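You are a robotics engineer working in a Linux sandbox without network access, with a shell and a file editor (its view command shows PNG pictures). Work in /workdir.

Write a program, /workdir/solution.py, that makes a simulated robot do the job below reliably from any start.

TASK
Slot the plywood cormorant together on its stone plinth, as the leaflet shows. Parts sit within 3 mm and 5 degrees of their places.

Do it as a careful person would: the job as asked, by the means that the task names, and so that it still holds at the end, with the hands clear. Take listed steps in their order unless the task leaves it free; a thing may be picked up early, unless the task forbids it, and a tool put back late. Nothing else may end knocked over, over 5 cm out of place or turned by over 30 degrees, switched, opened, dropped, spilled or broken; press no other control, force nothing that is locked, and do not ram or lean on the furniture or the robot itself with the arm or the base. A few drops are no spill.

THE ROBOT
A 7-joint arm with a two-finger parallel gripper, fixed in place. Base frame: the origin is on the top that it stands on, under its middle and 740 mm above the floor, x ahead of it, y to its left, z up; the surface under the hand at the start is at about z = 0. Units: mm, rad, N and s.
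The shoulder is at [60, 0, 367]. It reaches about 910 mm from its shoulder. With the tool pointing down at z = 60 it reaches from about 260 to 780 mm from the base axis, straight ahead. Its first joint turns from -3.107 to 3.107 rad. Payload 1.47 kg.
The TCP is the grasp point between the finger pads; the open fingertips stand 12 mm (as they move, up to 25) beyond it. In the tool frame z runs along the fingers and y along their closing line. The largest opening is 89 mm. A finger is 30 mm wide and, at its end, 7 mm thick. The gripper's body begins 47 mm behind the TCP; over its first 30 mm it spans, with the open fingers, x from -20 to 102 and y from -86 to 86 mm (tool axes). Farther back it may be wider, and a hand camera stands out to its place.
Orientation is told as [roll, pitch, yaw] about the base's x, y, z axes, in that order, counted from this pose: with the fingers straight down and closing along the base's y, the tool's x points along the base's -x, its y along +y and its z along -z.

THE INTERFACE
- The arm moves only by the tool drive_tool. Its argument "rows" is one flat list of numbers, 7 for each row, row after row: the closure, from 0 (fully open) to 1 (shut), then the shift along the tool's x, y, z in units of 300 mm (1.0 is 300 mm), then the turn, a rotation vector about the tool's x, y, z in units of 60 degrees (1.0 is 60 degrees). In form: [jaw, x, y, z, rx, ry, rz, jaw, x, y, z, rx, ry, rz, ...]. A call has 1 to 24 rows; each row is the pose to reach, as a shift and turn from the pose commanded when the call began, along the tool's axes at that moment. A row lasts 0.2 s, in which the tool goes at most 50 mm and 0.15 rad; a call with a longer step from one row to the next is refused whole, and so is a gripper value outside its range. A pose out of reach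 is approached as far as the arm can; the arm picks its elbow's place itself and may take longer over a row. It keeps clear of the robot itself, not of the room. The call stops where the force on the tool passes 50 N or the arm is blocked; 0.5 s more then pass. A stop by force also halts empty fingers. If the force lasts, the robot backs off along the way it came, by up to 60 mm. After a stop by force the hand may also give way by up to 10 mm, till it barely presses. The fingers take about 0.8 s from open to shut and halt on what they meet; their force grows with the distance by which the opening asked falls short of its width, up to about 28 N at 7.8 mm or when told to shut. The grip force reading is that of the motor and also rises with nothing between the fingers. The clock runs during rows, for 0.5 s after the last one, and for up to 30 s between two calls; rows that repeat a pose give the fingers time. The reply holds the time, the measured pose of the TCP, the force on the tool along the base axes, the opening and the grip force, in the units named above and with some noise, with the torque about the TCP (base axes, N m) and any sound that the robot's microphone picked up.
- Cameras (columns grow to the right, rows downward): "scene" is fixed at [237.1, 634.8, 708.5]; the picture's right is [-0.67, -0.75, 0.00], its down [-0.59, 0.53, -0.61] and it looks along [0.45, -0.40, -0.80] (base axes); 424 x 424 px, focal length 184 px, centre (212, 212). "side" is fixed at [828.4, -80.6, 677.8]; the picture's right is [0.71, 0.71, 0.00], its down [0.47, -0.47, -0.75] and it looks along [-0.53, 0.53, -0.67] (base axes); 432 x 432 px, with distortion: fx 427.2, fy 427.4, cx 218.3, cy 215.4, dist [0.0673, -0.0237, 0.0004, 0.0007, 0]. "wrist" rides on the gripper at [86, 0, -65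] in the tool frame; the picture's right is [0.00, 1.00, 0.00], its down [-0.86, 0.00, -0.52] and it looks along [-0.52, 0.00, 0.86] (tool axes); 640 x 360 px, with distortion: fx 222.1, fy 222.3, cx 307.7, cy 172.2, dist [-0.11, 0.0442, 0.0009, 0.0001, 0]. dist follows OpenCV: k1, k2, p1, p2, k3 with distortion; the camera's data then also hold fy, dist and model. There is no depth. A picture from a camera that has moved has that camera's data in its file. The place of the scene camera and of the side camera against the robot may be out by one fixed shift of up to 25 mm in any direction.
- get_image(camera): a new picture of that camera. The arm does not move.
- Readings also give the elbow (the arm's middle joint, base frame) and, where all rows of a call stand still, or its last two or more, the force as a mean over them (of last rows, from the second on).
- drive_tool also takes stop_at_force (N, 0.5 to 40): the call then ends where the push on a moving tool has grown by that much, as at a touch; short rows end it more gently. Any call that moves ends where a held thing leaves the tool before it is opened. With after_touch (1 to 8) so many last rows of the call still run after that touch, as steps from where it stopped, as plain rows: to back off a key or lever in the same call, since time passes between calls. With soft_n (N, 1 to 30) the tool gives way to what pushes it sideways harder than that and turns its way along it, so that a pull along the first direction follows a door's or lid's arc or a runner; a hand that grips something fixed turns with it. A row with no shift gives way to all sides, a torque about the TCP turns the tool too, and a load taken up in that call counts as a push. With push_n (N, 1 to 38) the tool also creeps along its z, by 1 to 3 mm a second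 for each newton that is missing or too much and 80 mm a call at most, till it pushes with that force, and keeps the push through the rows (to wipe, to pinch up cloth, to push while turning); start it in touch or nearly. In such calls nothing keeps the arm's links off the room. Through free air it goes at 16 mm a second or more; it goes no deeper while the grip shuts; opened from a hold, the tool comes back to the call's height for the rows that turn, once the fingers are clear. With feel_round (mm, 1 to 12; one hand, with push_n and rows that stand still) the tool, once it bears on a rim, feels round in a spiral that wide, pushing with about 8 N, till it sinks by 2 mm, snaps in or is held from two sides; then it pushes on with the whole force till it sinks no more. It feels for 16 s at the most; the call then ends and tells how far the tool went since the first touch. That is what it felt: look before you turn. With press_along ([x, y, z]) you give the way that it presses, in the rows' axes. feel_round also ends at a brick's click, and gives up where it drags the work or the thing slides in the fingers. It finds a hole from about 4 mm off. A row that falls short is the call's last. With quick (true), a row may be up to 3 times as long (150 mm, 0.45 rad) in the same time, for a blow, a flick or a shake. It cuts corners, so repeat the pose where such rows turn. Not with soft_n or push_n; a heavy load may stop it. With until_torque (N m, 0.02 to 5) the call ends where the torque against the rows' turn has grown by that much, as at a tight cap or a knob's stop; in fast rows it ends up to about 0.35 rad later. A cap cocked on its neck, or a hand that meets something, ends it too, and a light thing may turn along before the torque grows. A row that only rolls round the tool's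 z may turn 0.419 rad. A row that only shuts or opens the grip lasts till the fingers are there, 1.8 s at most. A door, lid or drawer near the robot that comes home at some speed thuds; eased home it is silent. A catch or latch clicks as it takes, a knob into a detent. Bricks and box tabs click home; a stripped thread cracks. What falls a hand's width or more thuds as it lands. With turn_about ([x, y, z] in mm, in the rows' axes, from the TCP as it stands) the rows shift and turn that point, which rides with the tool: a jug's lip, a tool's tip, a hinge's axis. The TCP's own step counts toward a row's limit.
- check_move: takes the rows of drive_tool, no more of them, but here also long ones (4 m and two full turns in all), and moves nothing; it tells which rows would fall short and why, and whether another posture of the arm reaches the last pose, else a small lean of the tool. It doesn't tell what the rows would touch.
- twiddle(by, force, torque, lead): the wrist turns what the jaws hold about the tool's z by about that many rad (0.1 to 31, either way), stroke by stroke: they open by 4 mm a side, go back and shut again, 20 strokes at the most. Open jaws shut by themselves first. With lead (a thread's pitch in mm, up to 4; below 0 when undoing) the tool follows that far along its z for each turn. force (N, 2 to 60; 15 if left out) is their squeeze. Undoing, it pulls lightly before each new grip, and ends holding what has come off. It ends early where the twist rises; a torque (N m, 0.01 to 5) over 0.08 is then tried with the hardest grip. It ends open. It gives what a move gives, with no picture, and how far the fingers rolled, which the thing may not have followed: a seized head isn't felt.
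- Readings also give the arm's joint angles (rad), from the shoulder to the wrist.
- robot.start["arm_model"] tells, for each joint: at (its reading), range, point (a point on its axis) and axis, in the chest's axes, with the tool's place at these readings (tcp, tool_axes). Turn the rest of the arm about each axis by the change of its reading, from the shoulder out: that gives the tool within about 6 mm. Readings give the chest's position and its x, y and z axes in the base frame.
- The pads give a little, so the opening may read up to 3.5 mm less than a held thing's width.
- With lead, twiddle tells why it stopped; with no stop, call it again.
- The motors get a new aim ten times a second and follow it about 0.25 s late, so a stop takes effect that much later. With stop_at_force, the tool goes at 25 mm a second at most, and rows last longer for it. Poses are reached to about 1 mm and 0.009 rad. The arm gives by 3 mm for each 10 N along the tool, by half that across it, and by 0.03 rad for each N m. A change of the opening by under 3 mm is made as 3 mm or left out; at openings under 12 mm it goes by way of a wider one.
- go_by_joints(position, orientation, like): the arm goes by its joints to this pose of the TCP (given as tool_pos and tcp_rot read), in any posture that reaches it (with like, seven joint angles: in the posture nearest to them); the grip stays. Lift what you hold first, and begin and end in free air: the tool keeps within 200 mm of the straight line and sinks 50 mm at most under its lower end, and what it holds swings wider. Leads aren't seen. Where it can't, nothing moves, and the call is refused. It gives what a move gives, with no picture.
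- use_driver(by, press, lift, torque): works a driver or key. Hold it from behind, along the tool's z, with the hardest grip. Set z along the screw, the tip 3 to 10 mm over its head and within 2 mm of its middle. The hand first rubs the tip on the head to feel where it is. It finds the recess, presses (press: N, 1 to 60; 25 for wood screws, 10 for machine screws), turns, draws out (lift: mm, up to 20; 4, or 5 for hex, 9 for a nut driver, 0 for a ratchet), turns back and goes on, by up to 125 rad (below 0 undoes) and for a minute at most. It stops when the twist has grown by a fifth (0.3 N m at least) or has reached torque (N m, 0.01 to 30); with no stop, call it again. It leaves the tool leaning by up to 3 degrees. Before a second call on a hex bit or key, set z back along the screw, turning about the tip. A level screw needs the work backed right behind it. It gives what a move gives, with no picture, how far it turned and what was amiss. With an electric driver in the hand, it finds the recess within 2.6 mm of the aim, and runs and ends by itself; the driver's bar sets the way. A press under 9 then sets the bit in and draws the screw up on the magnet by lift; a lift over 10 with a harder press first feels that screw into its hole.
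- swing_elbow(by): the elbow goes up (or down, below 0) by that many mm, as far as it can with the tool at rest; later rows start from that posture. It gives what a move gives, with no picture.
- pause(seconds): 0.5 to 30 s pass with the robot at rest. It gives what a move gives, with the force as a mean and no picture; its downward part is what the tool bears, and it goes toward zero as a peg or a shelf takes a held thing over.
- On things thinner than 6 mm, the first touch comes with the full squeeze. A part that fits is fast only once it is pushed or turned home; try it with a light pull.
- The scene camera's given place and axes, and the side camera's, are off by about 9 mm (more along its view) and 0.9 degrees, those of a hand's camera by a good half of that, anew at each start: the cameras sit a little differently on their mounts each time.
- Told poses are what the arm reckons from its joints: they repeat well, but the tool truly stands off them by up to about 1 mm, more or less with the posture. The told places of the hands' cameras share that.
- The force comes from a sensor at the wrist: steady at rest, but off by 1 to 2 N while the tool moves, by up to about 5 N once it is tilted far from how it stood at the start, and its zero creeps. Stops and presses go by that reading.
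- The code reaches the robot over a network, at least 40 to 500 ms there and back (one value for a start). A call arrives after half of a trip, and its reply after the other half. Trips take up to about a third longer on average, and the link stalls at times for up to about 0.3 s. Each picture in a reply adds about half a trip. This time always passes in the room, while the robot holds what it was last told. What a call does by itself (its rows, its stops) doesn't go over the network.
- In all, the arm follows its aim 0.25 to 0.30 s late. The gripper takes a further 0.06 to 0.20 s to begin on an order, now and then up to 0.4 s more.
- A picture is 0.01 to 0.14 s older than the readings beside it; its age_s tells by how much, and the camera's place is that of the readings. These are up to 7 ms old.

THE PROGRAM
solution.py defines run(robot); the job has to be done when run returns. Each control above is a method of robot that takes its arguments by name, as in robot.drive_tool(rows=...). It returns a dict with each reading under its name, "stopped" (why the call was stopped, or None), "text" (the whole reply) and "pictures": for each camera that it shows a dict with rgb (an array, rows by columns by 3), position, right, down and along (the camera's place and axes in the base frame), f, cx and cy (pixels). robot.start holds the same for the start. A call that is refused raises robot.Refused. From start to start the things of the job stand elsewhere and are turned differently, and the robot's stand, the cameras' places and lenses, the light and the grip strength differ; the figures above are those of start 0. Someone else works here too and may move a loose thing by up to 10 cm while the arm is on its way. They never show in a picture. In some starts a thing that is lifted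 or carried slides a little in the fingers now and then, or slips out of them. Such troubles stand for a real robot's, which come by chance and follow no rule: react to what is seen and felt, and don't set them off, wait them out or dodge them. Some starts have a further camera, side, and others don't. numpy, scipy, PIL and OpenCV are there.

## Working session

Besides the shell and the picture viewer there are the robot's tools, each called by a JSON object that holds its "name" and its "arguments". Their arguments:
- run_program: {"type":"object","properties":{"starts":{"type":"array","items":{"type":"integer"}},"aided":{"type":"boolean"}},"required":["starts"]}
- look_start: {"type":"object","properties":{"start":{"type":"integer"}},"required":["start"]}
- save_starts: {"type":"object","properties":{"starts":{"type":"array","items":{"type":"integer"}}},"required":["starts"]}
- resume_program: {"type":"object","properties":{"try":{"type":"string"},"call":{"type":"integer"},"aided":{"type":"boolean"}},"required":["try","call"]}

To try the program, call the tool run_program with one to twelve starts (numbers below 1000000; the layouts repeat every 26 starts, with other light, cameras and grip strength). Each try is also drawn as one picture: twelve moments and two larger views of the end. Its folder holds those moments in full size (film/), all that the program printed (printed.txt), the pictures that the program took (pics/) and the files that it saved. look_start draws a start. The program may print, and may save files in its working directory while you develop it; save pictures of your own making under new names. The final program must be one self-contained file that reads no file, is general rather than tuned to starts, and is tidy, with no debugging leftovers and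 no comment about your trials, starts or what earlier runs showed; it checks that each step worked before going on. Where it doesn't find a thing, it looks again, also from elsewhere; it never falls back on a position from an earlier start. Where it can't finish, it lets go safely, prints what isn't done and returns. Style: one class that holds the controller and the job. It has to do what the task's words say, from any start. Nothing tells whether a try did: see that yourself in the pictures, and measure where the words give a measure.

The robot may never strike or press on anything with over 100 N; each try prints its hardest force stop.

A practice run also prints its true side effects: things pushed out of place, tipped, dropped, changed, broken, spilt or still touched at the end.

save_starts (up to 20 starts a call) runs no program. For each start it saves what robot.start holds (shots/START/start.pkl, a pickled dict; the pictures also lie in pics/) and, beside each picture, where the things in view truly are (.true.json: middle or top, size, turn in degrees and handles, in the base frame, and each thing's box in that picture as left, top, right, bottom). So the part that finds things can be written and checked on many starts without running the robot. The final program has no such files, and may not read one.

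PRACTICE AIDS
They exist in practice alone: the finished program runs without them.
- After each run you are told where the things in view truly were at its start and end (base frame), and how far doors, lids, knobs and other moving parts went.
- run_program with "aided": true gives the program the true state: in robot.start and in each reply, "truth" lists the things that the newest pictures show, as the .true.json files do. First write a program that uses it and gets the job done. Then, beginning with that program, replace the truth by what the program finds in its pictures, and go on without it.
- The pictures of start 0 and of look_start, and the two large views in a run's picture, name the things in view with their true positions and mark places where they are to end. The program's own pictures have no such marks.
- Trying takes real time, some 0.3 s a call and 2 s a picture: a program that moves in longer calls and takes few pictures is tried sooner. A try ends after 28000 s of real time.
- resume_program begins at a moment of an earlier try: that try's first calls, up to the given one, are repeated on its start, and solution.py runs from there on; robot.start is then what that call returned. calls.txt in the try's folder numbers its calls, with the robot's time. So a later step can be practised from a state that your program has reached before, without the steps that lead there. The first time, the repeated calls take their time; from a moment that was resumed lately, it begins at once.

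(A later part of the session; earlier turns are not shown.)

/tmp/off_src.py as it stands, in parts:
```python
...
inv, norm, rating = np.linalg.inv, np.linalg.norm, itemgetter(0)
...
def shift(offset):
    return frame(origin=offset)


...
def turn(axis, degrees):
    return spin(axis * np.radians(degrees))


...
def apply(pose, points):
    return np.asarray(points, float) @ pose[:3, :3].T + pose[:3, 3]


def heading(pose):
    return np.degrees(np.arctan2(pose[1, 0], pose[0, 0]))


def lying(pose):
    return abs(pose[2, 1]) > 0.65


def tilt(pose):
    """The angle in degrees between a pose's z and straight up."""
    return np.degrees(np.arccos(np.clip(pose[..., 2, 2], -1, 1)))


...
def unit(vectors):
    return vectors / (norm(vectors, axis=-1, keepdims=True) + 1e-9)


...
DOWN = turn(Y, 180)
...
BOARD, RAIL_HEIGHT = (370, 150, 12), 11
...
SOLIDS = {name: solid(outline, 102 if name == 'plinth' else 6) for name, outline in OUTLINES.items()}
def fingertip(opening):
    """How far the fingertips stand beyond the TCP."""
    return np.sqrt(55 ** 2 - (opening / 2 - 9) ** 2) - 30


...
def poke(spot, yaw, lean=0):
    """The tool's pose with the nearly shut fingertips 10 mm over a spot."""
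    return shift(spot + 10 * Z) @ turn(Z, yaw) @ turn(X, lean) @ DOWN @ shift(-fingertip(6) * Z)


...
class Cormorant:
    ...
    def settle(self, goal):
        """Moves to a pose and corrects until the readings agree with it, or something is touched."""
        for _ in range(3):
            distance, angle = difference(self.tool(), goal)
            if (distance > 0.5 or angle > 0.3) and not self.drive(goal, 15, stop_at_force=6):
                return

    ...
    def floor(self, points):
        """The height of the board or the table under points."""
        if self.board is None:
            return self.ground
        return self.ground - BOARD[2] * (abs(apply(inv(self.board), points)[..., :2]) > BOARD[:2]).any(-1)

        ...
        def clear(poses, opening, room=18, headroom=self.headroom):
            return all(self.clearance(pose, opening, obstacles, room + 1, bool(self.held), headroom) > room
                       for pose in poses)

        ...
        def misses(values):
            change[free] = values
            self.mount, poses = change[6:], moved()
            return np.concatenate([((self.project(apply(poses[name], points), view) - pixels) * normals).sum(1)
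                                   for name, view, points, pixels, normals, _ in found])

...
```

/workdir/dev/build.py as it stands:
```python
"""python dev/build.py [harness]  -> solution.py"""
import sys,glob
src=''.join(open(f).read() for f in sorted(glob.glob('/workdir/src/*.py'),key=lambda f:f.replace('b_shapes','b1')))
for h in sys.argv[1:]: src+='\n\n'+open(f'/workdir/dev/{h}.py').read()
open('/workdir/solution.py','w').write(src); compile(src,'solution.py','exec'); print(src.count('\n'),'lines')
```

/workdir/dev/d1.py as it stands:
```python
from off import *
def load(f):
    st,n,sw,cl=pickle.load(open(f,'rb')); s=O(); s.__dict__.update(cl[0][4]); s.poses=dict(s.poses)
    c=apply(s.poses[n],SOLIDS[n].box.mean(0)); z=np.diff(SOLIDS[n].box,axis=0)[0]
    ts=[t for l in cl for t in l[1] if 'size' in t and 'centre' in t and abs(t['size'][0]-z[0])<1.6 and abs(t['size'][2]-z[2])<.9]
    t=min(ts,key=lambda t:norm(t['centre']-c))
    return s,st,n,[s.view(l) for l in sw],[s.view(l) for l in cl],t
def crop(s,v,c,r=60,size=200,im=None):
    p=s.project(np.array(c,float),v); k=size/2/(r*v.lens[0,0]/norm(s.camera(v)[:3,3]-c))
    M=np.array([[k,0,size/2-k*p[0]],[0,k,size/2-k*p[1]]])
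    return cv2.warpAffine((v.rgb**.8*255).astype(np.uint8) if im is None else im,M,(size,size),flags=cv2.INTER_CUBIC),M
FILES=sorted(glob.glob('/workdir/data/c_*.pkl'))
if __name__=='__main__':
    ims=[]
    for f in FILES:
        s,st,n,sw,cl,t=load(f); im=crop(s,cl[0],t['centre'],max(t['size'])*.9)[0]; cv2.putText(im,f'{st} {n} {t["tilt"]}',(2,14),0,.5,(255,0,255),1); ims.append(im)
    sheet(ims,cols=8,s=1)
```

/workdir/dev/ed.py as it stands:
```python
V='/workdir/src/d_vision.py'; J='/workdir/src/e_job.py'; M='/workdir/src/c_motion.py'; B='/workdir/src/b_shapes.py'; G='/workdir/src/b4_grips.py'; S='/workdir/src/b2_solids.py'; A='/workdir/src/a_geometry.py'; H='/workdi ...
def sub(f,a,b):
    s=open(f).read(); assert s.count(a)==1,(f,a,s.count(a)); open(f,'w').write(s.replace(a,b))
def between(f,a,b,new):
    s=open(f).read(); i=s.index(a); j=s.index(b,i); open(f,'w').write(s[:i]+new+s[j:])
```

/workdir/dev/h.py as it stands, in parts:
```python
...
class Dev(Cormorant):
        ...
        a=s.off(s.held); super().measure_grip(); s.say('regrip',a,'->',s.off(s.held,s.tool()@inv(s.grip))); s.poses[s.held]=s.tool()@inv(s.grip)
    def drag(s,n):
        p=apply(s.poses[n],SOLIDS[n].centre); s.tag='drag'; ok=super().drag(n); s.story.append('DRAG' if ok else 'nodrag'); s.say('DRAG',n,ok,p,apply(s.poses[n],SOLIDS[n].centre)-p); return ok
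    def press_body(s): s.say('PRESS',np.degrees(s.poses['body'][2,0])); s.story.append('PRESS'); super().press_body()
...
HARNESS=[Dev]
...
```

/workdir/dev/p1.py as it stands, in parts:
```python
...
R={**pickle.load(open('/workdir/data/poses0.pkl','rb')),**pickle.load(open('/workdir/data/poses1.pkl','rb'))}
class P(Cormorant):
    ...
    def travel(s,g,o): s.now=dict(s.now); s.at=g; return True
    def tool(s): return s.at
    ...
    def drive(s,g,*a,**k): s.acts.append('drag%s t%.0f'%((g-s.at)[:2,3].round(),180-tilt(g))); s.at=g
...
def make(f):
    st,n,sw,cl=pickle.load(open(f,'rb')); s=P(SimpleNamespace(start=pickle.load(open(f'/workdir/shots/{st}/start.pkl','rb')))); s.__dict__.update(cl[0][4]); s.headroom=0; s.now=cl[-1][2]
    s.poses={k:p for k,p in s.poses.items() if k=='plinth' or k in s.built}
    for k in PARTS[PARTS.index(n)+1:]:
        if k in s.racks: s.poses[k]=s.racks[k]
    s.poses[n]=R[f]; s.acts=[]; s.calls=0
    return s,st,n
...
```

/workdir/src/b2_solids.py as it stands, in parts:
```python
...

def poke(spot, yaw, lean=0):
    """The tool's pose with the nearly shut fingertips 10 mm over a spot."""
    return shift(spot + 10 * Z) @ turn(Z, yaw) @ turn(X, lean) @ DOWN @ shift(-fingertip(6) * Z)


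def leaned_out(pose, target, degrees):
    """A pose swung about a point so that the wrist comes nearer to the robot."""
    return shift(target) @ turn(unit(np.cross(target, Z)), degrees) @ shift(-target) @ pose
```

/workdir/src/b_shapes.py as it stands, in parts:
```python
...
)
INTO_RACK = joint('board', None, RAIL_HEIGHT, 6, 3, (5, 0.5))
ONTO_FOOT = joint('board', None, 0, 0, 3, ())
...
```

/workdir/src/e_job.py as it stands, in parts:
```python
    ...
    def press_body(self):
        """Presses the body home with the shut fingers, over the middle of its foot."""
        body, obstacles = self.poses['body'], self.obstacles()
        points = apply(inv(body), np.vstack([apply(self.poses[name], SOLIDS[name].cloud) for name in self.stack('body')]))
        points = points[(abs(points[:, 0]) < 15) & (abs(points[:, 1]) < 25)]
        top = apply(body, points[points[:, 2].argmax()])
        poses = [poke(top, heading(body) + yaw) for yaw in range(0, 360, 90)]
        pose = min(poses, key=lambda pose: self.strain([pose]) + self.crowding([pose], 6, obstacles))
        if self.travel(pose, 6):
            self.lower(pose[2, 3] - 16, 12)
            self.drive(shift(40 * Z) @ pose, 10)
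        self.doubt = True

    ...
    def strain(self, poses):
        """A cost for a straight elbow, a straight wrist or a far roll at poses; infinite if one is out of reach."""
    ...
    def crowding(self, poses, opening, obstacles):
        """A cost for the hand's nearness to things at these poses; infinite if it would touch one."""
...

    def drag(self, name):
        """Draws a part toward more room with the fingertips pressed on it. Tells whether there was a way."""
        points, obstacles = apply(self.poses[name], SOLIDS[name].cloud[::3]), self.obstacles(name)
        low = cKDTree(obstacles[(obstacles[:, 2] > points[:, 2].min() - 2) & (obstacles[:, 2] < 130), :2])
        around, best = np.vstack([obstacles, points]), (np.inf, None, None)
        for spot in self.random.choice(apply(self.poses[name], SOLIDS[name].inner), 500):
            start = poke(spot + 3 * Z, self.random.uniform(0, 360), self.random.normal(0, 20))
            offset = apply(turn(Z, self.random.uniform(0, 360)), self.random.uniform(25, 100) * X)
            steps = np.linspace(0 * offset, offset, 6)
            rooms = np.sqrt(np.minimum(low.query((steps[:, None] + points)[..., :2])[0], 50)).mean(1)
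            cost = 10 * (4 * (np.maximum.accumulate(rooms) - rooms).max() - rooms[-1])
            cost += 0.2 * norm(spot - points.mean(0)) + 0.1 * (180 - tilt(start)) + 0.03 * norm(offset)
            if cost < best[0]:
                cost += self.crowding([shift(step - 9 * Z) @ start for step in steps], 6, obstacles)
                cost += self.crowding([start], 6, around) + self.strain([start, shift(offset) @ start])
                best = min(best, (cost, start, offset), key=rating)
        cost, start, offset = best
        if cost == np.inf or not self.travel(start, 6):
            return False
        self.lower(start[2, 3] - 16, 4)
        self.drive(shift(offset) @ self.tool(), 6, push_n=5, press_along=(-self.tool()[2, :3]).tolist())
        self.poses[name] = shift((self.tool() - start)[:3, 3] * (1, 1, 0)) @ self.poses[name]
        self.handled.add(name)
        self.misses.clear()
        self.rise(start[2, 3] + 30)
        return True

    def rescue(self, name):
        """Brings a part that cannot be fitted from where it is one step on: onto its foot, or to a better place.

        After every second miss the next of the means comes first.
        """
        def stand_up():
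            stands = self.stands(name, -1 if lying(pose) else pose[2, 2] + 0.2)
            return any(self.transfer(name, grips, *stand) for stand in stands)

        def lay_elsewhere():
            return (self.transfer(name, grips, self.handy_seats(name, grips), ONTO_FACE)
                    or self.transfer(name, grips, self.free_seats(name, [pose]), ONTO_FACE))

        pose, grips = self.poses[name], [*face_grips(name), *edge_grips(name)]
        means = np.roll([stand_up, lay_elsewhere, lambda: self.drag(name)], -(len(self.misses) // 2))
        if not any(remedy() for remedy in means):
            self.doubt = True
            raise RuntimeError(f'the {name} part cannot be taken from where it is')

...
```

{"name": "run_program", "arguments": {"starts": [0,2,5,7,11,15,22,24], "aided": true}}

```text
start 0: the program ran to its end; ended at 292 s after 123 calls; force stops 0; side effects: none; picture: runs/029_start0/film.png
truly, at the start (base frame, mm): cormorant body section middle [265.0, 465.0, 95.0], turned 90.0 degrees; plywood rib middle [490.0, 175.0, 31.0], turned 90.0 degrees; plywood rib middle [415.0, 175.0, 37.0], turned 90.0 degrees; plywood rib middle [415.0, 70.0, 40.0], turned 90.0 degrees; plywood rib middle [340.0, 175.0, 38.0], turned 90.0 degrees; plywood rib middle [490.0, 70.0, 33.0], turned 90.0 degrees; tail fan middle [340.0, 70.0, 38.0], turned 90.0 degrees; plywood wing middle [415.0, 602.0, 58.0], turned 90.0 degrees; plywood wing middle [340.0, 612.0, 58.0], turned 90.0 degrees; plywood wave middle [490.0, 610.0, 30.0], turned 90.0 degrees; stone plinth middle [416.0, 370.0, 27.0], turned 90.0 degrees; sculpture board middle [380.0, 370.0, 12.0], turned 90.0 degrees
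truly, at the end (base frame, mm): cormorant body section middle [265.0, 465.0, 95.0], turned 90.0 degrees; plywood rib middle [490.0, 175.0, 31.0], turned 90.0 degrees; plywood rib middle [415.0, 175.0, 37.0], turned 90.0 degrees; plywood rib middle [415.0, 70.0, 40.0], turned 90.0 degrees; plywood rib middle [340.0, 175.0, 38.0], turned 90.0 degrees; plywood rib middle [490.0, 70.0, 33.0], turned 90.0 degrees; tail fan middle [340.0, 70.0, 38.0], turned 90.0 degrees; plywood wing middle [415.0, 602.0, 58.0], turned 90.0 degrees; plywood wing middle [340.0, 612.0, 58.0], turned 90.0 degrees; plywood wave middle [452.0, 370.0, 50.0], turned -90.0 degrees; stone plinth middle [417.0, 370.0, 27.0], turned 90.0 degrees; sculpture board middle [380.0, 370.0, 12.0], turned 90.0 degrees; cormorant leaflet middle [57.0, 368.0, 133.0], turned 108.0 degrees
CAP ['wave']
!DROP wave !DROP wave wave.
t 291.6 pics 35 real 593 cpu 104 jams 0

start 2: the program ran to its end; ended at 317 s after 132 calls; force stops 0; side effects: none; picture: runs/029_start2/film.png
truly, at the start (base frame, mm): cormorant body section middle [265.0, 465.0, 95.0], turned 90.0 degrees; plywood rib middle [490.0, 175.0, 31.0], turned 90.0 degrees; plywood rib middle [415.0, 175.0, 37.0], turned 90.0 degrees; plywood rib middle [415.0, 70.0, 40.0], turned 90.0 degrees; plywood rib middle [340.0, 175.0, 38.0], turned 90.0 degrees; plywood rib middle [490.0, 70.0, 33.0], turned 90.0 degrees; tail fan middle [340.0, 70.0, 38.0], turned 90.0 degrees; plywood wing middle [415.0, 602.0, 58.0], turned 90.0 degrees; plywood wing middle [340.0, 612.0, 58.0], turned 90.0 degrees; plywood wave middle [490.0, 610.0, 30.0], turned 90.0 degrees; cormorant leaflet middle [20.0, 475.0, 133.0], turned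 79.0 degrees; sculpture board middle [380.0, 370.0, 12.0], turned 90.0 degrees; stone plinth middle [416.0, 370.0, 27.0], turned 90.0 degrees
truly, at the end (base frame, mm): cormorant body section middle [265.0, 465.0, 95.0], turned 90.0 degrees; plywood rib middle [490.0, 175.0, 31.0], turned 90.0 degrees; plywood rib middle [415.0, 175.0, 37.0], turned 90.0 degrees; plywood rib middle [415.0, 70.0, 40.0], turned 90.0 degrees; plywood rib middle [340.0, 175.0, 38.0], turned 90.0 degrees; plywood rib middle [490.0, 70.0, 33.0], turned 90.0 degrees; tail fan middle [340.0, 70.0, 38.0], turned 90.0 degrees; plywood wing middle [415.0, 602.0, 58.0], turned 90.0 degrees; plywood wing middle [340.0, 612.0, 58.0], turned 90.0 degrees; plywood wave middle [452.0, 370.0, 50.0], turned -90.0 degrees; stone plinth middle [417.0, 370.0, 27.0], turned 90.0 degrees; sculpture board middle [380.0, 370.0, 12.0], turned 90.0 degrees; cormorant leaflet middle [20.0, 475.0, 133.0], turned 79.0 degrees
CAP ['wave']
!DROP wave !DROP wave p5 wave.
t 317.1 pics 35 real 648 cpu 126 jams 4

start 5: the program ran to its end; ended at 406 s after 175 calls; force stops 0; side effects: none; picture: runs/029_start5/film.png
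truly, at the start (base frame, mm): cormorant body section middle [315.0, 414.0, 95.0], turned 90.0 degrees; plywood rib middle [540.0, 125.0, 31.0], turned 90.0 degrees; plywood rib middle [465.0, 125.0, 37.0], turned 90.0 degrees; plywood rib middle [465.0, 20.0, 40.0], turned 90.0 degrees; plywood rib middle [390.0, 125.0, 38.0], turned 90.0 degrees; plywood rib middle [540.0, 20.0, 33.0], turned 90.0 degrees; tail fan middle [390.0, 20.0, 38.0], turned 90.0 degrees; plywood wing middle [465.0, 552.0, 58.0], turned 90.0 degrees; plywood wing middle [390.0, 562.0, 58.0], turned 90.0 degrees; plywood wave middle [540.0, 560.0, 30.0], turned 90.0 degrees; stone plinth middle [467.0, 320.0, 27.0], turned 90.0 degrees; sculpture board middle [430.0, 320.0, 12.0], turned 90.0 degrees; cormorant leaflet middle [147.0, 379.0, 133.0], turned 86.0 degrees
truly, at the end (base frame, mm): cormorant body section middle [315.0, 414.0, 95.0], turned 90.0 degrees; plywood rib middle [540.0, 125.0, 31.0], turned 90.0 degrees; plywood rib middle [465.0, 125.0, 37.0], turned 90.0 degrees; plywood rib middle [465.0, 20.0, 40.0], turned 90.0 degrees; plywood rib middle [390.0, 125.0, 38.0], turned 90.0 degrees; plywood rib middle [540.0, 20.0, 33.0], turned 90.0 degrees; tail fan middle [390.0, 20.0, 38.0], turned 90.0 degrees; plywood wing middle [465.0, 552.0, 58.0], turned 90.0 degrees; plywood wing middle [390.0, 562.0, 58.0], turned 90.0 degrees; plywood wave middle [502.0, 320.0, 50.0], turned 90.0 degrees; stone plinth middle [467.0, 320.0, 27.0], turned 90.0 degrees; sculpture board middle [430.0, 320.0, 12.0], turned 90.0 degrees; cormorant leaflet middle [147.0, 379.0, 133.0], turned 86.0 degrees
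CAP ['wave']
!DROP wave !DROP wave DRAG edge>rack65 wave.
t 405.6 pics 48 real 762 cpu 135 jams 0

start 7: the program ran to its end; ended at 332 s after 126 calls; force stops 0; side effects: none; picture: runs/029_start7/film.png
truly, at the start (base frame, mm): cormorant body section middle [315.0, 465.0, 95.0], turned 90.0 degrees; plywood rib middle [540.0, 175.0, 31.0], turned 90.0 degrees; plywood rib middle [465.0, 175.0, 37.0], turned 90.0 degrees; plywood rib middle [465.0, 70.0, 40.0], turned 90.0 degrees; plywood rib middle [390.0, 175.0, 38.0], turned 90.0 degrees; plywood rib middle [540.0, 70.0, 33.0], turned 90.0 degrees; tail fan middle [390.0, 70.0, 38.0], turned 90.0 degrees; plywood wing middle [465.0, 602.0, 58.0], turned 90.0 degrees; plywood wing middle [390.0, 612.0, 58.0], turned 90.0 degrees; plywood wave middle [540.0, 610.0, 30.0], turned 90.0 degrees; stone plinth middle [466.0, 370.0, 27.0], turned 90.0 degrees; sculpture board middle [430.0, 370.0, 12.0], turned 90.0 degrees
truly, at the end (base frame, mm): cormorant body section middle [315.0, 465.0, 95.0], turned 90.0 degrees; plywood rib middle [540.0, 175.0, 31.0], turned 90.0 degrees; plywood rib middle [465.0, 175.0, 37.0], turned 90.0 degrees; plywood rib middle [465.0, 70.0, 40.0], turned 90.0 degrees; plywood rib middle [390.0, 175.0, 38.0], turned 90.0 degrees; plywood rib middle [540.0, 70.0, 33.0], turned 90.0 degrees; tail fan middle [390.0, 70.0, 38.0], turned 90.0 degrees; plywood wing middle [465.0, 602.0, 58.0], turned 90.0 degrees; plywood wing middle [390.0, 612.0, 58.0], turned 90.0 degrees; plywood wave middle [502.0, 370.0, 50.0], turned 90.0 degrees; stone plinth middle [467.0, 370.0, 27.0], turned 90.0 degrees; sculpture board middle [430.0, 370.0, 12.0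], turned 90.0 degrees; cormorant leaflet middle [105.0, 420.0, 133.0], turned 99.0 degrees
CAP ['wave']
!DROP wave !DROP wave p4 wave.
t 331.2 pics 33 real 625 cpu 110 jams 3

start 11: the program ran to its end; ended at 287 s after 137 calls; force stops 0; side effects: none; picture: runs/029_start11/film.png
truly, at the start (base frame, mm): cormorant body section middle [285.0, 215.0, 95.0], turned -180.0 degrees; plywood rib middle [575.0, 440.0, 31.0], turned 180.0 degrees; plywood rib middle [575.0, 365.0, 37.0], turned 180.0 degrees; plywood rib middle [680.0, 365.0, 40.0], turned 180.0 degrees; plywood rib middle [575.0, 290.0, 38.0], turned 180.0 degrees; plywood rib middle [680.0, 440.0, 33.0], turned -180.0 degrees; tail fan middle [680.0, 290.0, 38.0], turned 180.0 degrees; plywood wing middle [148.0, 365.0, 58.0], turned 180.0 degrees; plywood wing middle [138.0, 290.0, 58.0], turned 180.0 degrees; plywood wave middle [140.0, 440.0, 30.0], turned -180.0 degrees; stone plinth middle [380.0, 366.0, 27.0], turned 180.0 degrees; sculpture board middle [380.0, 330.0, 12.0], turned 180.0 degrees
truly, at the end (base frame, mm): cormorant body section middle [286.0, 215.0, 95.0], turned 180.0 degrees; plywood rib middle [575.0, 440.0, 31.0], turned 180.0 degrees; plywood rib middle [575.0, 365.0, 37.0], turned 180.0 degrees; plywood rib middle [680.0, 365.0, 40.0], turned 180.0 degrees; plywood rib middle [575.0, 290.0, 38.0], turned 180.0 degrees; plywood rib middle [680.0, 440.0, 33.0], turned 180.0 degrees; tail fan middle [680.0, 290.0, 38.0], turned 180.0 degrees; plywood wing middle [148.0, 365.0, 58.0], turned 180.0 degrees; plywood wing middle [138.0, 290.0, 58.0], turned 180.0 degrees; plywood wave middle [380.0, 402.0, 50.0], turned 0.0 degrees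; stone plinth middle [380.0, 367.0, 27.0], turned 180.0 degrees; sculpture board middle [380.0, 330.0, 12.0], turned 180.0 degrees; cormorant leaflet middle [429.0, -11.0, 133.0], turned -165.0 degrees
CAP ['wave']
!DROP wave !DROP wave wave.
t 286.4 pics 34 real 585 cpu 90 jams 2

start 15: the program ran to its end; ended at 307 s after 148 calls; force stops 0; side effects: none; picture: runs/029_start15/film.png
truly, at the start (base frame, mm): cormorant body section middle [354.0, -50.0, 95.0], turned 135.0 degrees; plywood rib middle [718.0, -95.0, 31.0], turned 135.0 degrees; plywood rib middle [665.0, -148.0, 37.0], turned 135.0 degrees; plywood rib middle [739.0, -222.0, 40.0], turned 135.0 degrees; plywood rib middle [612.0, -201.0, 38.0], turned 135.0 degrees; plywood rib middle [792.0, -169.0, 33.0], turned 135.0 degrees; tail fan middle [686.0, -275.0, 38.0], turned 135.0 degrees; plywood wing middle [363.0, 154.0, 58.0], turned 135.0 degrees; plywood wing middle [303.0, 108.0, 58.0], turned 135.0 degrees; plywood wave middle [410.0, 212.0, 30.0], turned 135.0 degrees; cormorant leaflet middle [282.0, -235.0, 133.0], turned 136.0 degrees; stone plinth middle [528.0, -9.0, 27.0], turned 135.0 degrees; sculpture board middle [502.0, -35.0, 12.0], turned 135.0 degrees
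truly, at the end (base frame, mm): cormorant body section middle [354.0, -50.0, 95.0], turned 135.0 degrees; plywood rib middle [718.0, -95.0, 31.0], turned 135.0 degrees; plywood rib middle [665.0, -148.0, 37.0], turned 135.0 degrees; plywood rib middle [739.0, -222.0, 40.0], turned 135.0 degrees; plywood rib middle [612.0, -201.0, 38.0], turned 135.0 degrees; plywood rib middle [792.0, -169.0, 33.0], turned 135.0 degrees; tail fan middle [686.0, -276.0, 38.0], turned 135.0 degrees; plywood wing middle [363.0, 154.0, 58.0], turned 135.0 degrees; plywood wing middle [303.0, 108.0, 58.0], turned 135.0 degrees; plywood wave middle [553.0, 16.0, 50.0], turned 135.0 degrees; stone plinth middle [528.0, -10.0, 27.0], turned 135.0 degrees; sculpture board middle [502.0, -35.0, 12.0], turned 135.0 degrees; cormorant leaflet middle [282.0, -235.0, 133.0], turned 136.0 degrees
CAP ['wave']
!DROP wave !DROP wave p9 wave.
t 306.6 pics 36 real 617 cpu 88 jams 8

start 22: the program ran to its end; ended at 538 s after 219 calls; force stops 1, the hardest at 50 N; side effects: none; picture: runs/029_start22/film.png
truly, at the start (base frame, mm): cormorant body section middle [354.0, -50.0, 95.0], turned 135.0 degrees; plywood rib middle [718.0, -95.0, 31.0], turned 135.0 degrees; plywood rib middle [665.0, -148.0, 37.0], turned 135.0 degrees; plywood rib middle [739.0, -222.0, 40.0], turned 135.0 degrees; plywood rib middle [612.0, -201.0, 38.0], turned 135.0 degrees; plywood rib middle [792.0, -169.0, 33.0], turned 135.0 degrees; tail fan middle [686.0, -275.0, 38.0], turned 135.0 degrees; plywood wing middle [363.0, 154.0, 58.0], turned 135.0 degrees; plywood wing middle [303.0, 108.0, 58.0], turned 135.0 degrees; plywood wave middle [410.0, 212.0, 30.0], turned 135.0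 degrees; cormorant leaflet middle [299.0, -227.0, 133.0], turned 134.0 degrees; stone plinth middle [528.0, -9.0, 27.0], turned 135.0 degrees; sculpture board middle [502.0, -35.0, 12.0], turned 135.0 degrees
truly, at the end (base frame, mm): cormorant body section middle [354.0, -50.0, 95.0], turned 135.0 degrees; plywood rib middle [718.0, -95.0, 31.0], turned 135.0 degrees; plywood rib middle [665.0, -148.0, 37.0], turned 135.0 degrees; plywood rib middle [739.0, -222.0, 40.0], turned 135.0 degrees; plywood rib middle [612.0, -201.0, 38.0], turned 135.0 degrees; plywood rib middle [792.0, -169.0, 33.0], turned 135.0 degrees; tail fan middle [686.0, -276.0, 38.0], turned 135.0 degrees; plywood wing middle [363.0, 154.0, 58.0], turned 135.0 degrees; plywood wing middle [303.0, 108.0, 58.0], turned 135.0 degrees; plywood wave middle [553.0, 15.0, 50.0], turned -45.0 degrees; stone plinth middle [528.0, -9.0, 27.0], turned 135.0 degrees; sculpture board middle [502.0, -35.0, 12.0], turned 135.0 degrees; cormorant leaflet middle [299.0, -227.0, 133.0], turned 134.0 degrees
CAP ['wave']
!DROP wave DRAG DRAG HARD DRAG edge>rack65 !DROP wave wave.
t 538.0 pics 62 real 912 cpu 199 jams 3

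start 24: the program ran to its end; ended at 516 s after 230 calls; force stops 0; side effects: none; picture: runs/029_start24/film.png
truly, at the start (base frame, mm): cormorant body section middle [354.0, -50.0, 95.0], turned 135.0 degrees; plywood rib middle [718.0, -95.0, 31.0], turned 135.0 degrees; plywood rib middle [665.0, -148.0, 37.0], turned 135.0 degrees; plywood rib middle [739.0, -222.0, 40.0], turned 135.0 degrees; plywood rib middle [612.0, -201.0, 38.0], turned 135.0 degrees; plywood rib middle [792.0, -169.0, 33.0], turned 135.0 degrees; tail fan middle [686.0, -275.0, 38.0], turned 135.0 degrees; plywood wing middle [363.0, 154.0, 58.0], turned 135.0 degrees; plywood wing middle [303.0, 108.0, 58.0], turned 135.0 degrees; plywood wave middle [410.0, 212.0, 30.0], turned 135.0 degrees; stone plinth middle [528.0, -9.0, 27.0], turned 135.0 degrees; sculpture board middle [502.0, -35.0, 12.0], turned 135.0 degrees; cormorant leaflet middle [296.0, -272.0, 133.0], turned 139.0 degrees
truly, at the end (base frame, mm): cormorant body section middle [354.0, -50.0, 95.0], turned 135.0 degrees; plywood rib middle [718.0, -95.0, 31.0], turned 135.0 degrees; plywood rib middle [665.0, -148.0, 37.0], turned 135.0 degrees; plywood rib middle [739.0, -222.0, 40.0], turned 135.0 degrees; plywood rib middle [612.0, -201.0, 38.0], turned 135.0 degrees; plywood rib middle [792.0, -169.0, 33.0], turned 135.0 degrees; tail fan middle [686.0, -276.0, 38.0], turned 135.0 degrees; plywood wing middle [363.0, 154.0, 58.0], turned 135.0 degrees; plywood wing middle [303.0, 108.0, 58.0], turned 135.0 degrees; plywood wave middle [553.0, 16.0, 50.0], turned -45.0 degrees; stone plinth middle [528.0, -9.0, 27.0], turned 135.0 degrees; sculpture board middle [502.0, -35.0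, 12.0], turned 135.0 degrees; cormorant leaflet middle [296.0, -272.0, 133.0], turned 139.0 degrees
CAP ['wave']
!DROP wave !DROP wave DRAG edge>rack65 p5 !wave part slipped out of fingers wave.
t 516.4 pics 59 real 914 cpu 174 jams 4
```

```bash
cd /workdir; for r in 5 22 24; do echo == $r; grep -v "swing\|   fit" runs/029_start$r/full.txt | cut -c1-190; done
```

```text
== 5
36 mount [ 2.4 -0.6  3.6 -0.4  0.3  0.4] ground 11.6 missing []
73 located wave [0.2 1.3 0. ] tilt 0 est tilt 0 lean 0 [ 239.8 -109.3   13.4]
73 plan wave rise 0.0 [-3.4  0.  46.5  0.  -8.   0. ] cpu 0.2
89 picked wave 6.1 [0.6 0.2 0. ] tilt 2
92 DROP wave 0.51 [531.8 373.9 108.6]
92 SETBACK DROP wave
95 survey
113 mount [ 2.4 -0.6  3.6 -0.4  0.3  0.4] ground 11.6 missing []
138 located wave [-0.5  0.2  0. ] tilt 0 est tilt 0 lean 0 [  73.6 -104.7   13.4]
138 plan wave rise 0.0 [-0.   0.  44.7  0.  -0.   0. ] cpu 0.1
169 picked wave 6.1 [-0.6 -0.8  0.6] tilt 1
175 DROP wave 0.60 [517.2 339.6 124. ]
175 SETBACK DROP wave
178 survey
195 mount [ 2.4 -0.6  3.6 -0.4  0.3  0.4] ground 11.6 missing []
232 located wave [ 1.  -0.4 -0.8] tilt 84 est tilt 83 lean 64 [  22.7 -107.1   23.5]
232 plan wave None cpu 0.0
265 STOP None [-0.3, 0.1, -0.4] [ -0.1  -0.7 -36.8  -0.    0.1   0. ] [0.579, 1.138, -0.033, 1.157, 0.049, 0.855, 2.18]
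267 DRAG wave True [539.7 340.8  35. ] [79.1 11.6  0. ]
290 located wave [-0.5  0.3 -0.9] tilt 83 est tilt 83 lean 64 [  22.7 -106.6   23.7]
290 plan wave None cpu 0.0
290 plan wave None cpu 1.2
290 plan wave rise 0.0 [ -9.9 -18.1  18.8  79.8 -32.2 -45. ] cpu 5.4
290 TRANSFER wave edge>rack65 tilts 24 43 open 48 exit [ 0.  0. 45.]
324 picked wave 36.0 [ 0.8  0.  -2.7] tilt 88
331 regrip [ 1.4 -0.3  0.9] tilt 73 -> [ 1.4 -0.3  0.9] tilt 73
340 peck 2.6 rise 0.0 at [-2.4  0.5] [ 2.  -0.5  0.8] tilt 73 
364 located wave [ 1.4 -0.8  0. ] tilt 0 est tilt 0 lean 0 [ 309.5 -109.    13.4]
364 plan wave rise 0.0 [10.   0.  48.6  0.  24.   0. ] cpu 0.7
381 picked wave 6.1 [ 1.1  0.4 -0.3] tilt 1
395 peck 1.3 rise 0.0 at [-1.2 -0.2] [ 0.7  0.7 -0.3] tilt 2 
406 INSPECT wave True [0.2 0.5 0. ] tilt 0
== 22
38 mount [ 2.2  0.3  7.7 -0.1  0.3  0.1] ground 12.3 missing []
77 located wave [-0.3  0.2  0. ] tilt 0 est tilt 0 lean 0 [ 240.  -108.4   13.4]
77 plan wave rise 0.0 [-0.   0.  44.7  0.  -0.   0. ] cpu 0.1
91 picked wave 6.1 [-0.2  0.3  0.2] tilt 1
94 DROP wave 0.07 [418.9 204.4 182.8]
94 SETBACK DROP wave
97 survey
113 mount [ 2.2  0.3  7.7 -0.1  0.3  0.1] ground 12.3 missing []
148 located wave [ 0.3 -0.6  0.7] tilt 112 est tilt 111 lean 69 [ 240.4 -127.2   12.4]
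148 plan wave None cpu 0.0
174 STOP None [0.3, -1.4, 4.6] [  1.7  -2.6 -28.8   0.3   0.2  -0.2] [0.62, 0.696, 0.049, 2.033, -0.068, 0.468, -1.524]
175 DRAG wave True [422.4 225.8  24.8] [25.4 90.3  0. ]
197 located wave [ 0.1 -0.7 -0.1] tilt 90 est tilt 92 lean 88 [ 242.  -137.4    3.9]
197 plan wave None cpu 0.0
197 plan wave None cpu 0.4
197 plan wave None cpu 2.0
197 plan wave None cpu 3.0
197 plan wave None cpu 3.1
239 STOP None [-2.8, 0.3, 3.9] [ -0.8  -2.4 -18.7   0.1   0.    0.1] [0.607, 0.742, 0.037, 1.939, -0.133, 0.529, -2.049]
241 DRAG wave True [428.5 234.1  16.2] [57.5 53.6  0. ]
259 located wave [-0.4 -0.9  0.4] tilt 90 est tilt 92 lean 88 [ 241.1 -144.     4. ]
259 plan wave None cpu 0.0
259 plan wave None cpu 0.4
259 plan wave None cpu 2.0
259 plan wave None cpu 2.8
259 plan wave None cpu 2.8
295 HARD stopped in row 4: the force on the tool passed its limit at 50 N (the readings are from af [-0.5, -0.1, 0.4] drag
296 STOP stopped in row 4: the force on the tool passed its limit at 50 N (the readings are from after the stop); the commanded pose is now the measured one [-0.5, -0.1, 0.4] [-33.   63.5  -
297 DRAG wave True [433.8 238.1  16.4] [10.   3.2  0. ]
319 located wave [-0.1  0.8  0.4] tilt 117 est tilt 116 lean 64 [ 239.2 -153.3    1.9]
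319 plan wave None cpu 0.0
319 plan wave None cpu 0.3
319 plan wave rise 0.0 [ 25.4 -25.1  12.   88.1  26.9  23.3] cpu 4.6
319 TRANSFER wave edge>rack65 tilts 39 62 open 36 exit [ 0.  0. 45.]
352 picked wave 24.8 [-0.9  0.8 -0.4] tilt 118
361 regrip [ 0.2  1.  -0.3] tilt 65 -> [ 0.5  0.6 -0.2] tilt 65
366 peck 10.3 rise 0.0 at [ 9.6 -0. ] [0.6 0.5 0.3] tilt 64 
371 peck 0.0 rise 0.0 at [-0.2 -0.9] [ 0.1  0.6 -0.2] tilt 65 
397 located wave [ 0.3 -0.8  0. ] tilt 0 est tilt 0 lean 0 [ 289.8 -108.6   13.4]
397 plan wave rise 0.0 [-0.   0.  44.7  0.  -0.   0. ] cpu 0.1
423 picked wave 6.1 [0.3 0.1 0.2] tilt 0
427 DROP wave 0.16 [409.7 222.8 182.9]
427 SETBACK DROP wave
430 survey
447 mount [ 2.2  0.3  7.7 -0.1  0.3  0.1] ground 12.3 missing []
485 located wave [ 0.2  0.3 -1.4] tilt 0 est tilt 0 lean 0 [ 262.7 -115.1   25.8]
485 plan wave rise 0.0 [-0.   0.  44.7  0.  -0.   0. ] cpu 0.1
510 picked wave 6.1 [ 0.5  0.5 -1.4] tilt 1
521 peck 3.0 rise 0.0 at [-0.3  1.4] [ 0.1 -1.5 -1. ] tilt 2 
525 peck 2.5 rise 0.0 at [-0.1  1.2] [-0.1 -1.3 -0.5] tilt 1 
528 peck 2.2 rise 0.0 at [0.1 1.3] [-0.3 -1.5 -1.2] tilt 1  R
538 INSPECT wave True [-0.7  0.9  0. ] tilt 0
== 24
38 mount [ 3.1  3.  -3.2 -0.   0.1 -0.6] ground 11.9 missing []
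80 located wave [-0.1 -0.4  0. ] tilt 0 est tilt 0 lean 0 [ 239.6 -108.6   13.4]
80 plan wave rise 0.0 [-0.   0.  44.7  0.  -0.   0. ] cpu 0.1
98 picked wave 5.9 [-0.1 -1.2  0.2] tilt 1
101 DROP wave 0.46 [510.2  98.3 105.3]
101 SETBACK DROP wave
104 survey
120 mount [ 3.1  3.  -3.2 -0.   0.1 -0.6] ground 11.9 missing []
152 located wave [ 1.  -0.1  0. ] tilt 0 est tilt 0 lean 0 [ 133.5 -107.4   13.4]
152 plan wave rise 0.0 [-0.   0.  44.7  0.  -0.   0. ] cpu 0.1
190 picked wave 5.9 [0.5 0.7 0.1] tilt 0
192 DROP wave 0.19 [518.4  82.7 121.3]
192 SETBACK DROP wave
195 survey
212 mount [ 3.1  3.  -3.2 -0.   0.1 -0.6] ground 11.9 missing []
247 located wave [-0.7  1.1  0.3] tilt 90 est tilt 90 lean 85 [ 123.4 -118.8   11. ]
247 plan wave None cpu 0.0
284 STOP None [0.2, 2.0, 2.6] [-0.2  1.6 -7.4 -0.1  0.1  0. ] [0.23, 0.672, -0.042, 1.981, 0.044, 0.592, 1.489]
286 DRAG wave True [498.1 137.3  22.9] [ 59.6 -52.9   0. ]
300 located wave [-0.7  0.6 -0.5] tilt 90 est tilt 93 lean 84 [ 110.2 -114.7   10.7]
300 plan wave None cpu 0.0
300 plan wave None cpu 0.9
300 plan wave rise 0.0 [ -25.4  -20.1   12.   -33.8 -110.6  109.3] cpu 3.8
300 TRANSFER wave edge>rack65 tilts 27 62 open 36 exit [ 0.  0. 45.]
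339 picked wave 26.1 [-0.1  2.1 -1.7] tilt 99
349 regrip [ 2.8  3.5 -0.1] tilt 64 -> [ 1.3 -0.3 -0.4] tilt 64
355 peck 11.3 rise 0.0 at [-10.4  -0.3] [ 0.3 -0.   0.1] tilt 64 
360 peck 10.7 rise 0.0 at [-9.5 -0.5] [1.  0.1 0.6] tilt 64 
365 peck 11.0 rise 0.0 at [-9.8  1.1] [1.2 0.1 0.5] tilt 64 
371 peck 6.6 rise 0.0 at [-5.9 -1.8] [ 0.7 -0.6  0.4] tilt 63 
377 peck 6.2 rise 0.0 at [-5.5  1.5] [ 0.6 -0.4  0.7] tilt 64 
380 STOP None [-0.1, 1.3, -0.1] [  1.1   0.7 -11.    0.2   0.   -0.2] [0.469, 1.447, 0.22, 0.463, -0.155, 2.325, -0.466]
414 located wave [0.9 0.5 0. ] tilt 0 est tilt 0 lean 0 [ 188.3 -108.7   13.4]
414 plan wave rise 0.0 [-0.   0.  44.7  0.  -0.   0. ] cpu 0.1
427 stopped stopped in row 6: the held thing left the tool; the commanded pose is now the me
428 SETBACK the wave part slipped out of the fingers
431 survey
450 mount [ 3.1  3.  -3.2 -0.   0.1 -0.6] ground 11.9 missing []
482 located wave [0.8 0.1 0. ] tilt 0 est tilt 0 lean 0 [ 188.1 -108.5   13.4]
482 plan wave rise 0.0 [  0.   -0.   44.7   0.   -0.  180. ] cpu 0.2
498 picked wave 5.9 [ 0.9  0.8 -0.4] tilt 1
507 peck 0.6 rise 0.0 at [-0.4 -0.2] [0.5 0.5 0.4] tilt 0 
516 INSPECT wave True [-0.   0.1 -0. ] tilt 0
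```

```bash
cd /workdir; grep -n "push_n" runs/029_start22/calls.txt | cut -c1-400; head -c 1500 runs/029_start22/calls.txt
```

```text
1 1.6 s drive_tool
2 5.4 s go_by_joints
3 5.5 s get_image
4 11.6 s go_by_joints
5 11.7 s get_image
6 13.6 s go_by_joints
7 13.7 s get_image
8 16.0 s go_by_joints
9 16.1 s get_image
10 18.8 s go_by_joints
11 18.9 s get_image
12 20.5 s go_by_joints
13 20.6 s get_image
14 23.2 s go_by_joints
15 23.3 s get_image
16 28.1 s go_by_joints
17 28.2 s get_image
18 30.3 s go_by_joints
19 30.4 s get_image
20 30.5 s check_move
21 30.6 s check_move
22 34.9 s go_by_joints
23 35.0 s get_image
24 35.1 s check_move
25 37.1 s go_by_joints
26 38.2 s drive_tool
27 38.3 s get_image
28 74.2 s go_by_joints
29 74.3 s get_image
30 77.1 s go_by_joints
31 77.2 s get_image
32 79.4 s drive_tool
33 82.8 s go_by_joints
34 84.3 s drive_tool
35 86.8 s drive_tool
36 88.2 s drive_tool
37 90.8 s drive_tool
38 93.7 s drive_tool
39 95.1 s drive_tool
40 96.8 s drive_tool
41 97.9 s drive_tool
42 99.5 s drive_tool
43 102.7 s go_by_joints
44 102.8 s get_image
45 105.0 s go_by_joints
46 105.1 s get_image
47 105.3 s check_move
48 105.4 s check_move
49 109.5 s go_by_joints
50 109.6 s get_image
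51 109.8 s check_move
52 111.8 s go_by_joints
53 112.8 s drive_tool
54 112.9 s get_image
55 132.6 s go_by_joints
56 132.7 s get_image
57 135.5 s go_by_joints
58 135.6 s get_image
59 138.3 s go_by_joints
60 138.4 s get_image
61 141.1 s go_by_joints
62 141.2 s get_image
63 143.2 s go_by_joints
64 143.2 s get_image
65 147.6 s go_by_joints
66 147.7 s get_image
67 163.1 s drive_tool
68 164.3 s go_by_joints
69 165.7 s drive_tool
70 168.3 
```

```bash
cd /workdir/dev; cat > e10.py <<'EOF'
from ed import *
between(J,'    def drag(self','    def rescue(self','''    def shove(self, name):
        """Pushes a part by its rim toward more room, with the fingertips. Tells whether there was a way."""
        rim, obstacles = apply(self.poses[name], SOLIDS[name].rim), self.obstacles(name)
        low = cKDTree(obstacles[(obstacles[:, 2] > rim[:, 2].min() - 5) & (obstacles[:, 2] < 130), :2])
        around, best = self.obstacles(), (np.inf,)
        for spot in self.random.choice(rim, 1000):
            ahead, distance = unit((rim.mean(0) - spot) * (1, 1, 0)), self.random.uniform(25, 100)
            spot[2] = max(spot[2] - 3, self.floor(spot) + 2)
            start = poke(spot - 24 * ahead, self.random.uniform(0, 360), self.random.normal(0, 20))
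            steps = np.linspace(0 * ahead, distance * ahead, 8)
            rooms = np.sqrt(np.minimum(low.query((steps[:, None] + rim[::2])[..., :2])[0], 50)).mean(1)
            cost = 40 * (np.maximum.accumulate(rooms) - rooms).max() - 10 * rooms[-1]
            cost += 0.1 * (180 - tilt(start)) + 0.03 * distance
            if cost < best[0]:
                cost += self.crowding([shift(height * Z) @ start for height in (0, 20, 45)], 6, around)
                cost += self.crowding([shift(step + 12 * ahead) @ start for step in steps], 6, obstacles)
            if cost < best[0]:
                cost += self.strain([start, shift(steps[-1]) @ start])
                best = min(best, (cost, start, ahead, distance), key=rating)
        if best[0] == np.inf or not self.travel(shift(45 * Z) @ best[1], 6):
            return False
        _, start, ahead, distance = best
        self.handled.add(name)
        self.misses.clear()
        self.settle(start)
        self.drive(shift((distance + 12) * ahead + (self.tool() - start)[2, 3] * Z) @ start, 5, stop_at_force=8)
        self.poses[name] = shift(max(0, (self.tool() - start)[:3, 3] @ ahead - 12) * ahead) @ self.poses[name]
        self.drive(shift(45 * Z - 5 * ahead) @ self.tool(), 8, via=[shift(-5 * ahead) @ self.tool()], stop_at_force=15)
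        return True

''')
sub(J,'lambda: self.drag(name)','lambda: self.shove(name)')
between(S,'def poke(','def leaned_out','''def poke(spot, yaw, lean=0):
    """The tool's pose with the nearly shut fingertips reaching down to a spot."""
    tips = shift(spot + 10 * abs(np.sin(np.radians(lean))) * Z)
    return tips @ turn(Z, yaw) @ turn(X, lean) @ DOWN @ shift(-fingertip(6) * Z)


''')
sub(J,'poke(top, heading(body) + yaw)','poke(top + 10 * Z, heading(body) + yaw)')
sub(B,"RAIL_HEIGHT, 6, 3, (5, 0.5))","RAIL_HEIGHT, 7.5, 3, (5, 0.5))")
s=open(H).read().replace("def drag(s,n)","def shove(s,n)").replace("super().drag(n)","super().shove(n)"); open(H,'w').write(s)
EOF
python e10.py; cat > dropw.py <<'EOF'
class DropW(Drop):
    dragged=False
    def rescue(s,n):
        if not s.dragged:
            s.dragged=True
            if s.shove(n): return
        super().rescue(n)
    def build(s):
        rng=np.random.default_rng(int(abs(sum(s.now['joint angles']))*1e4+s.now['pictures']['wrist']['rgb'].sum()))
        s.plans={n:rng.uniform(0,.7) for n in (rng.choice(['body','white','yellow','brown','tail']),rng.choice(['wing1','wing2']))}; s.cap=2600; Dev.build(s)
HARNESS.append(DropW)
EOF
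cat > p5.py <<'EOF'
from p1 import *
P.settle=lambda s,g: setattr(s,'at',g)
for f in FILES[int(sys.argv[1])::4]:
    if R[f] is None: continue
    s,st,n=make(f); t0=time.process_time(); p0=s.poses[n]
    if not lying(p0): continue
    ok=s.shove(n); c=lambda p:apply(inv(s.board)@p,SOLIDS[n].centre).round()
    print(st,n,'%.0f'%np.degrees(np.arcsin(abs(p0[2,1]))),c(p0),c(s.poses[n]),ok,s.acts[:1],'%.0fs'%(time.process_time()-t0),flush=True)
EOF
cd ..; python dev/build.py; cd dev; export OMP_NUM_THREADS=1; (timeout 500 python p5.py 0 > ../tmp/a.txt 2>&1 &) ; timeout 500 python p5.py 1; sleep 3; cat ../tmp/a.txt
```

```text
1528 lines
11 brown 55 [164.  88.  15.] [138.  61.  15.] True ['drag[-34. -36.] t3'] 1s
12 red 70 [-142.  -82.   13.] [-118. -101.   13.] True ['drag[26. 34.] t6'] 1s
12 wing2 82 [232.   3.  20.] [187.  39.  20.] True ['drag[-43. -54.] t20'] 2s
15 brown 89 [-192. -140.    4.] [-109. -134.    4.] True ['drag[-71.  62.] t11'] 3s
5 tail 75 [-172.    7.   10.] [-136.    8.   10.] True ['drag[-2. 48.] t13'] 2s
6 wing1 64 [-96.  43.  21.] [-76.  73.  21.] True ['drag[-40.  26.] t8'] 2s
8 yellow 75 [-194.   15.   12.] [-251.   14.   12.] True ['drag[  1. -68.] t15'] 2s
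9 tail 74 [-246.  -13.   12.] [-235.   14.   12.] True ['drag[-38.  16.] t1'] 1s
11 body 58 [-83. -23.  46.] [-70. -75.  46.] True ['drag[ 15. -64.] t3'] 2s
11 wing2 61 [  9. 103.  26.] [  3. 199.  26.] True ['drag[ -7. 108.] t24'] 1s
12 orange 78 [-174.  -66.   11.] [-143.  -69.   11.] True ['drag[ 5. 43.] t20'] 2s
14 brown 89 [131.  77.   9.] [122. 168.   9.] True ['drag[-10. 103.] t3'] 1s
14 wave 69 [-177.   91.   12.] [-201.   74.   12.] True ['drag[-34. -24.] t33'] 2s
15 tail 89 [-288.   34.   16.] [-387.   22.   16.] True ['drag[ 88. -69.] t3'] 2s
5 yellow 89 [ 2. 96.  4.] [-14.  77.   4.] True ['drag[ 29. -24.] t13'] 2s
8 wing1 68 [-21.  46.  22.] [-22.  89.  22.] True ['drag[-55.  -1.] t1'] 1s
```

```bash
cd /workdir/dev; python - <<'EOF'
from ed import *
sub(J,'''            cost += 0.1 * (180 - tilt(start)) + 0.03 * distance
''','''            outside = (abs(apply(inv(self.board), rim + steps[-1])[:, :2]) - BOARD[:2]).max()
            cost += 0.1 * (180 - tilt(start)) + 0.03 * distance + 0.5 * max(0, outside + 10)
''')
EOF
cd ..; python dev/build.py; cd dev; export OMP_NUM_THREADS=1; (timeout 500 python p5.py 0 > ../tmp/a.txt 2>&1 &) ; timeout 500 python p5.py 1; sleep 3; cat ../tmp/a.txt; cd ..; python dev/build.py h drop dropw
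```

```text
1529 lines
11 brown 55 [164.  88.  15.] [138.  61.  15.] True ['drag[-34. -36.] t3'] 1s
12 red 70 [-142.  -82.   13.] [-118. -101.   13.] True ['drag[26. 34.] t6'] 1s
12 wing2 82 [232.   3.  20.] [187.  39.  20.] True ['drag[-43. -54.] t20'] 2s
15 brown 89 [-192. -140.    4.] [-109. -134.    4.] True ['drag[-71.  62.] t11'] 4s
5 tail 75 [-172.    7.   10.] [-136.    8.   10.] True ['drag[-2. 48.] t13'] 2s
6 wing1 64 [-96.  43.  21.] [-76.  73.  21.] True ['drag[-40.  26.] t8'] 2s
8 yellow 75 [-194.   15.   12.] [-251.   14.   12.] True ['drag[  1. -68.] t15'] 3s
9 tail 74 [-246.  -13.   12.] [-235.   14.   12.] True ['drag[-38.  16.] t1'] 1s
11 body 58 [-83. -23.  46.] [-70. -75.  46.] True ['drag[ 15. -64.] t3'] 2s
11 wing2 61 [  9. 103.  26.] [35. 88. 26.] True ['drag[ 36. -20.] t7'] 1s
12 orange 78 [-174.  -66.   11.] [-143.  -69.   11.] True ['drag[ 5. 43.] t20'] 2s
14 brown 89 [131.  77.   9.] [126. 127.   9.] True ['drag[-6. 62.] t5'] 1s
14 wave 69 [-177.   91.   12.] [-201.   74.   12.] True ['drag[-34. -24.] t33'] 2s
15 tail 89 [-288.   34.   16.] [-248.   94.   16.] True ['drag[-83. -16.] t2'] 2s
5 yellow 89 [ 2. 96.  4.] [-14.  77.   4.] True ['drag[ 29. -24.] t13'] 2s
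8 wing1 68 [-21.  46.  22.] [-22.  89.  22.] True ['drag[-55.  -1.] t1'] 1s
1672 lines
```

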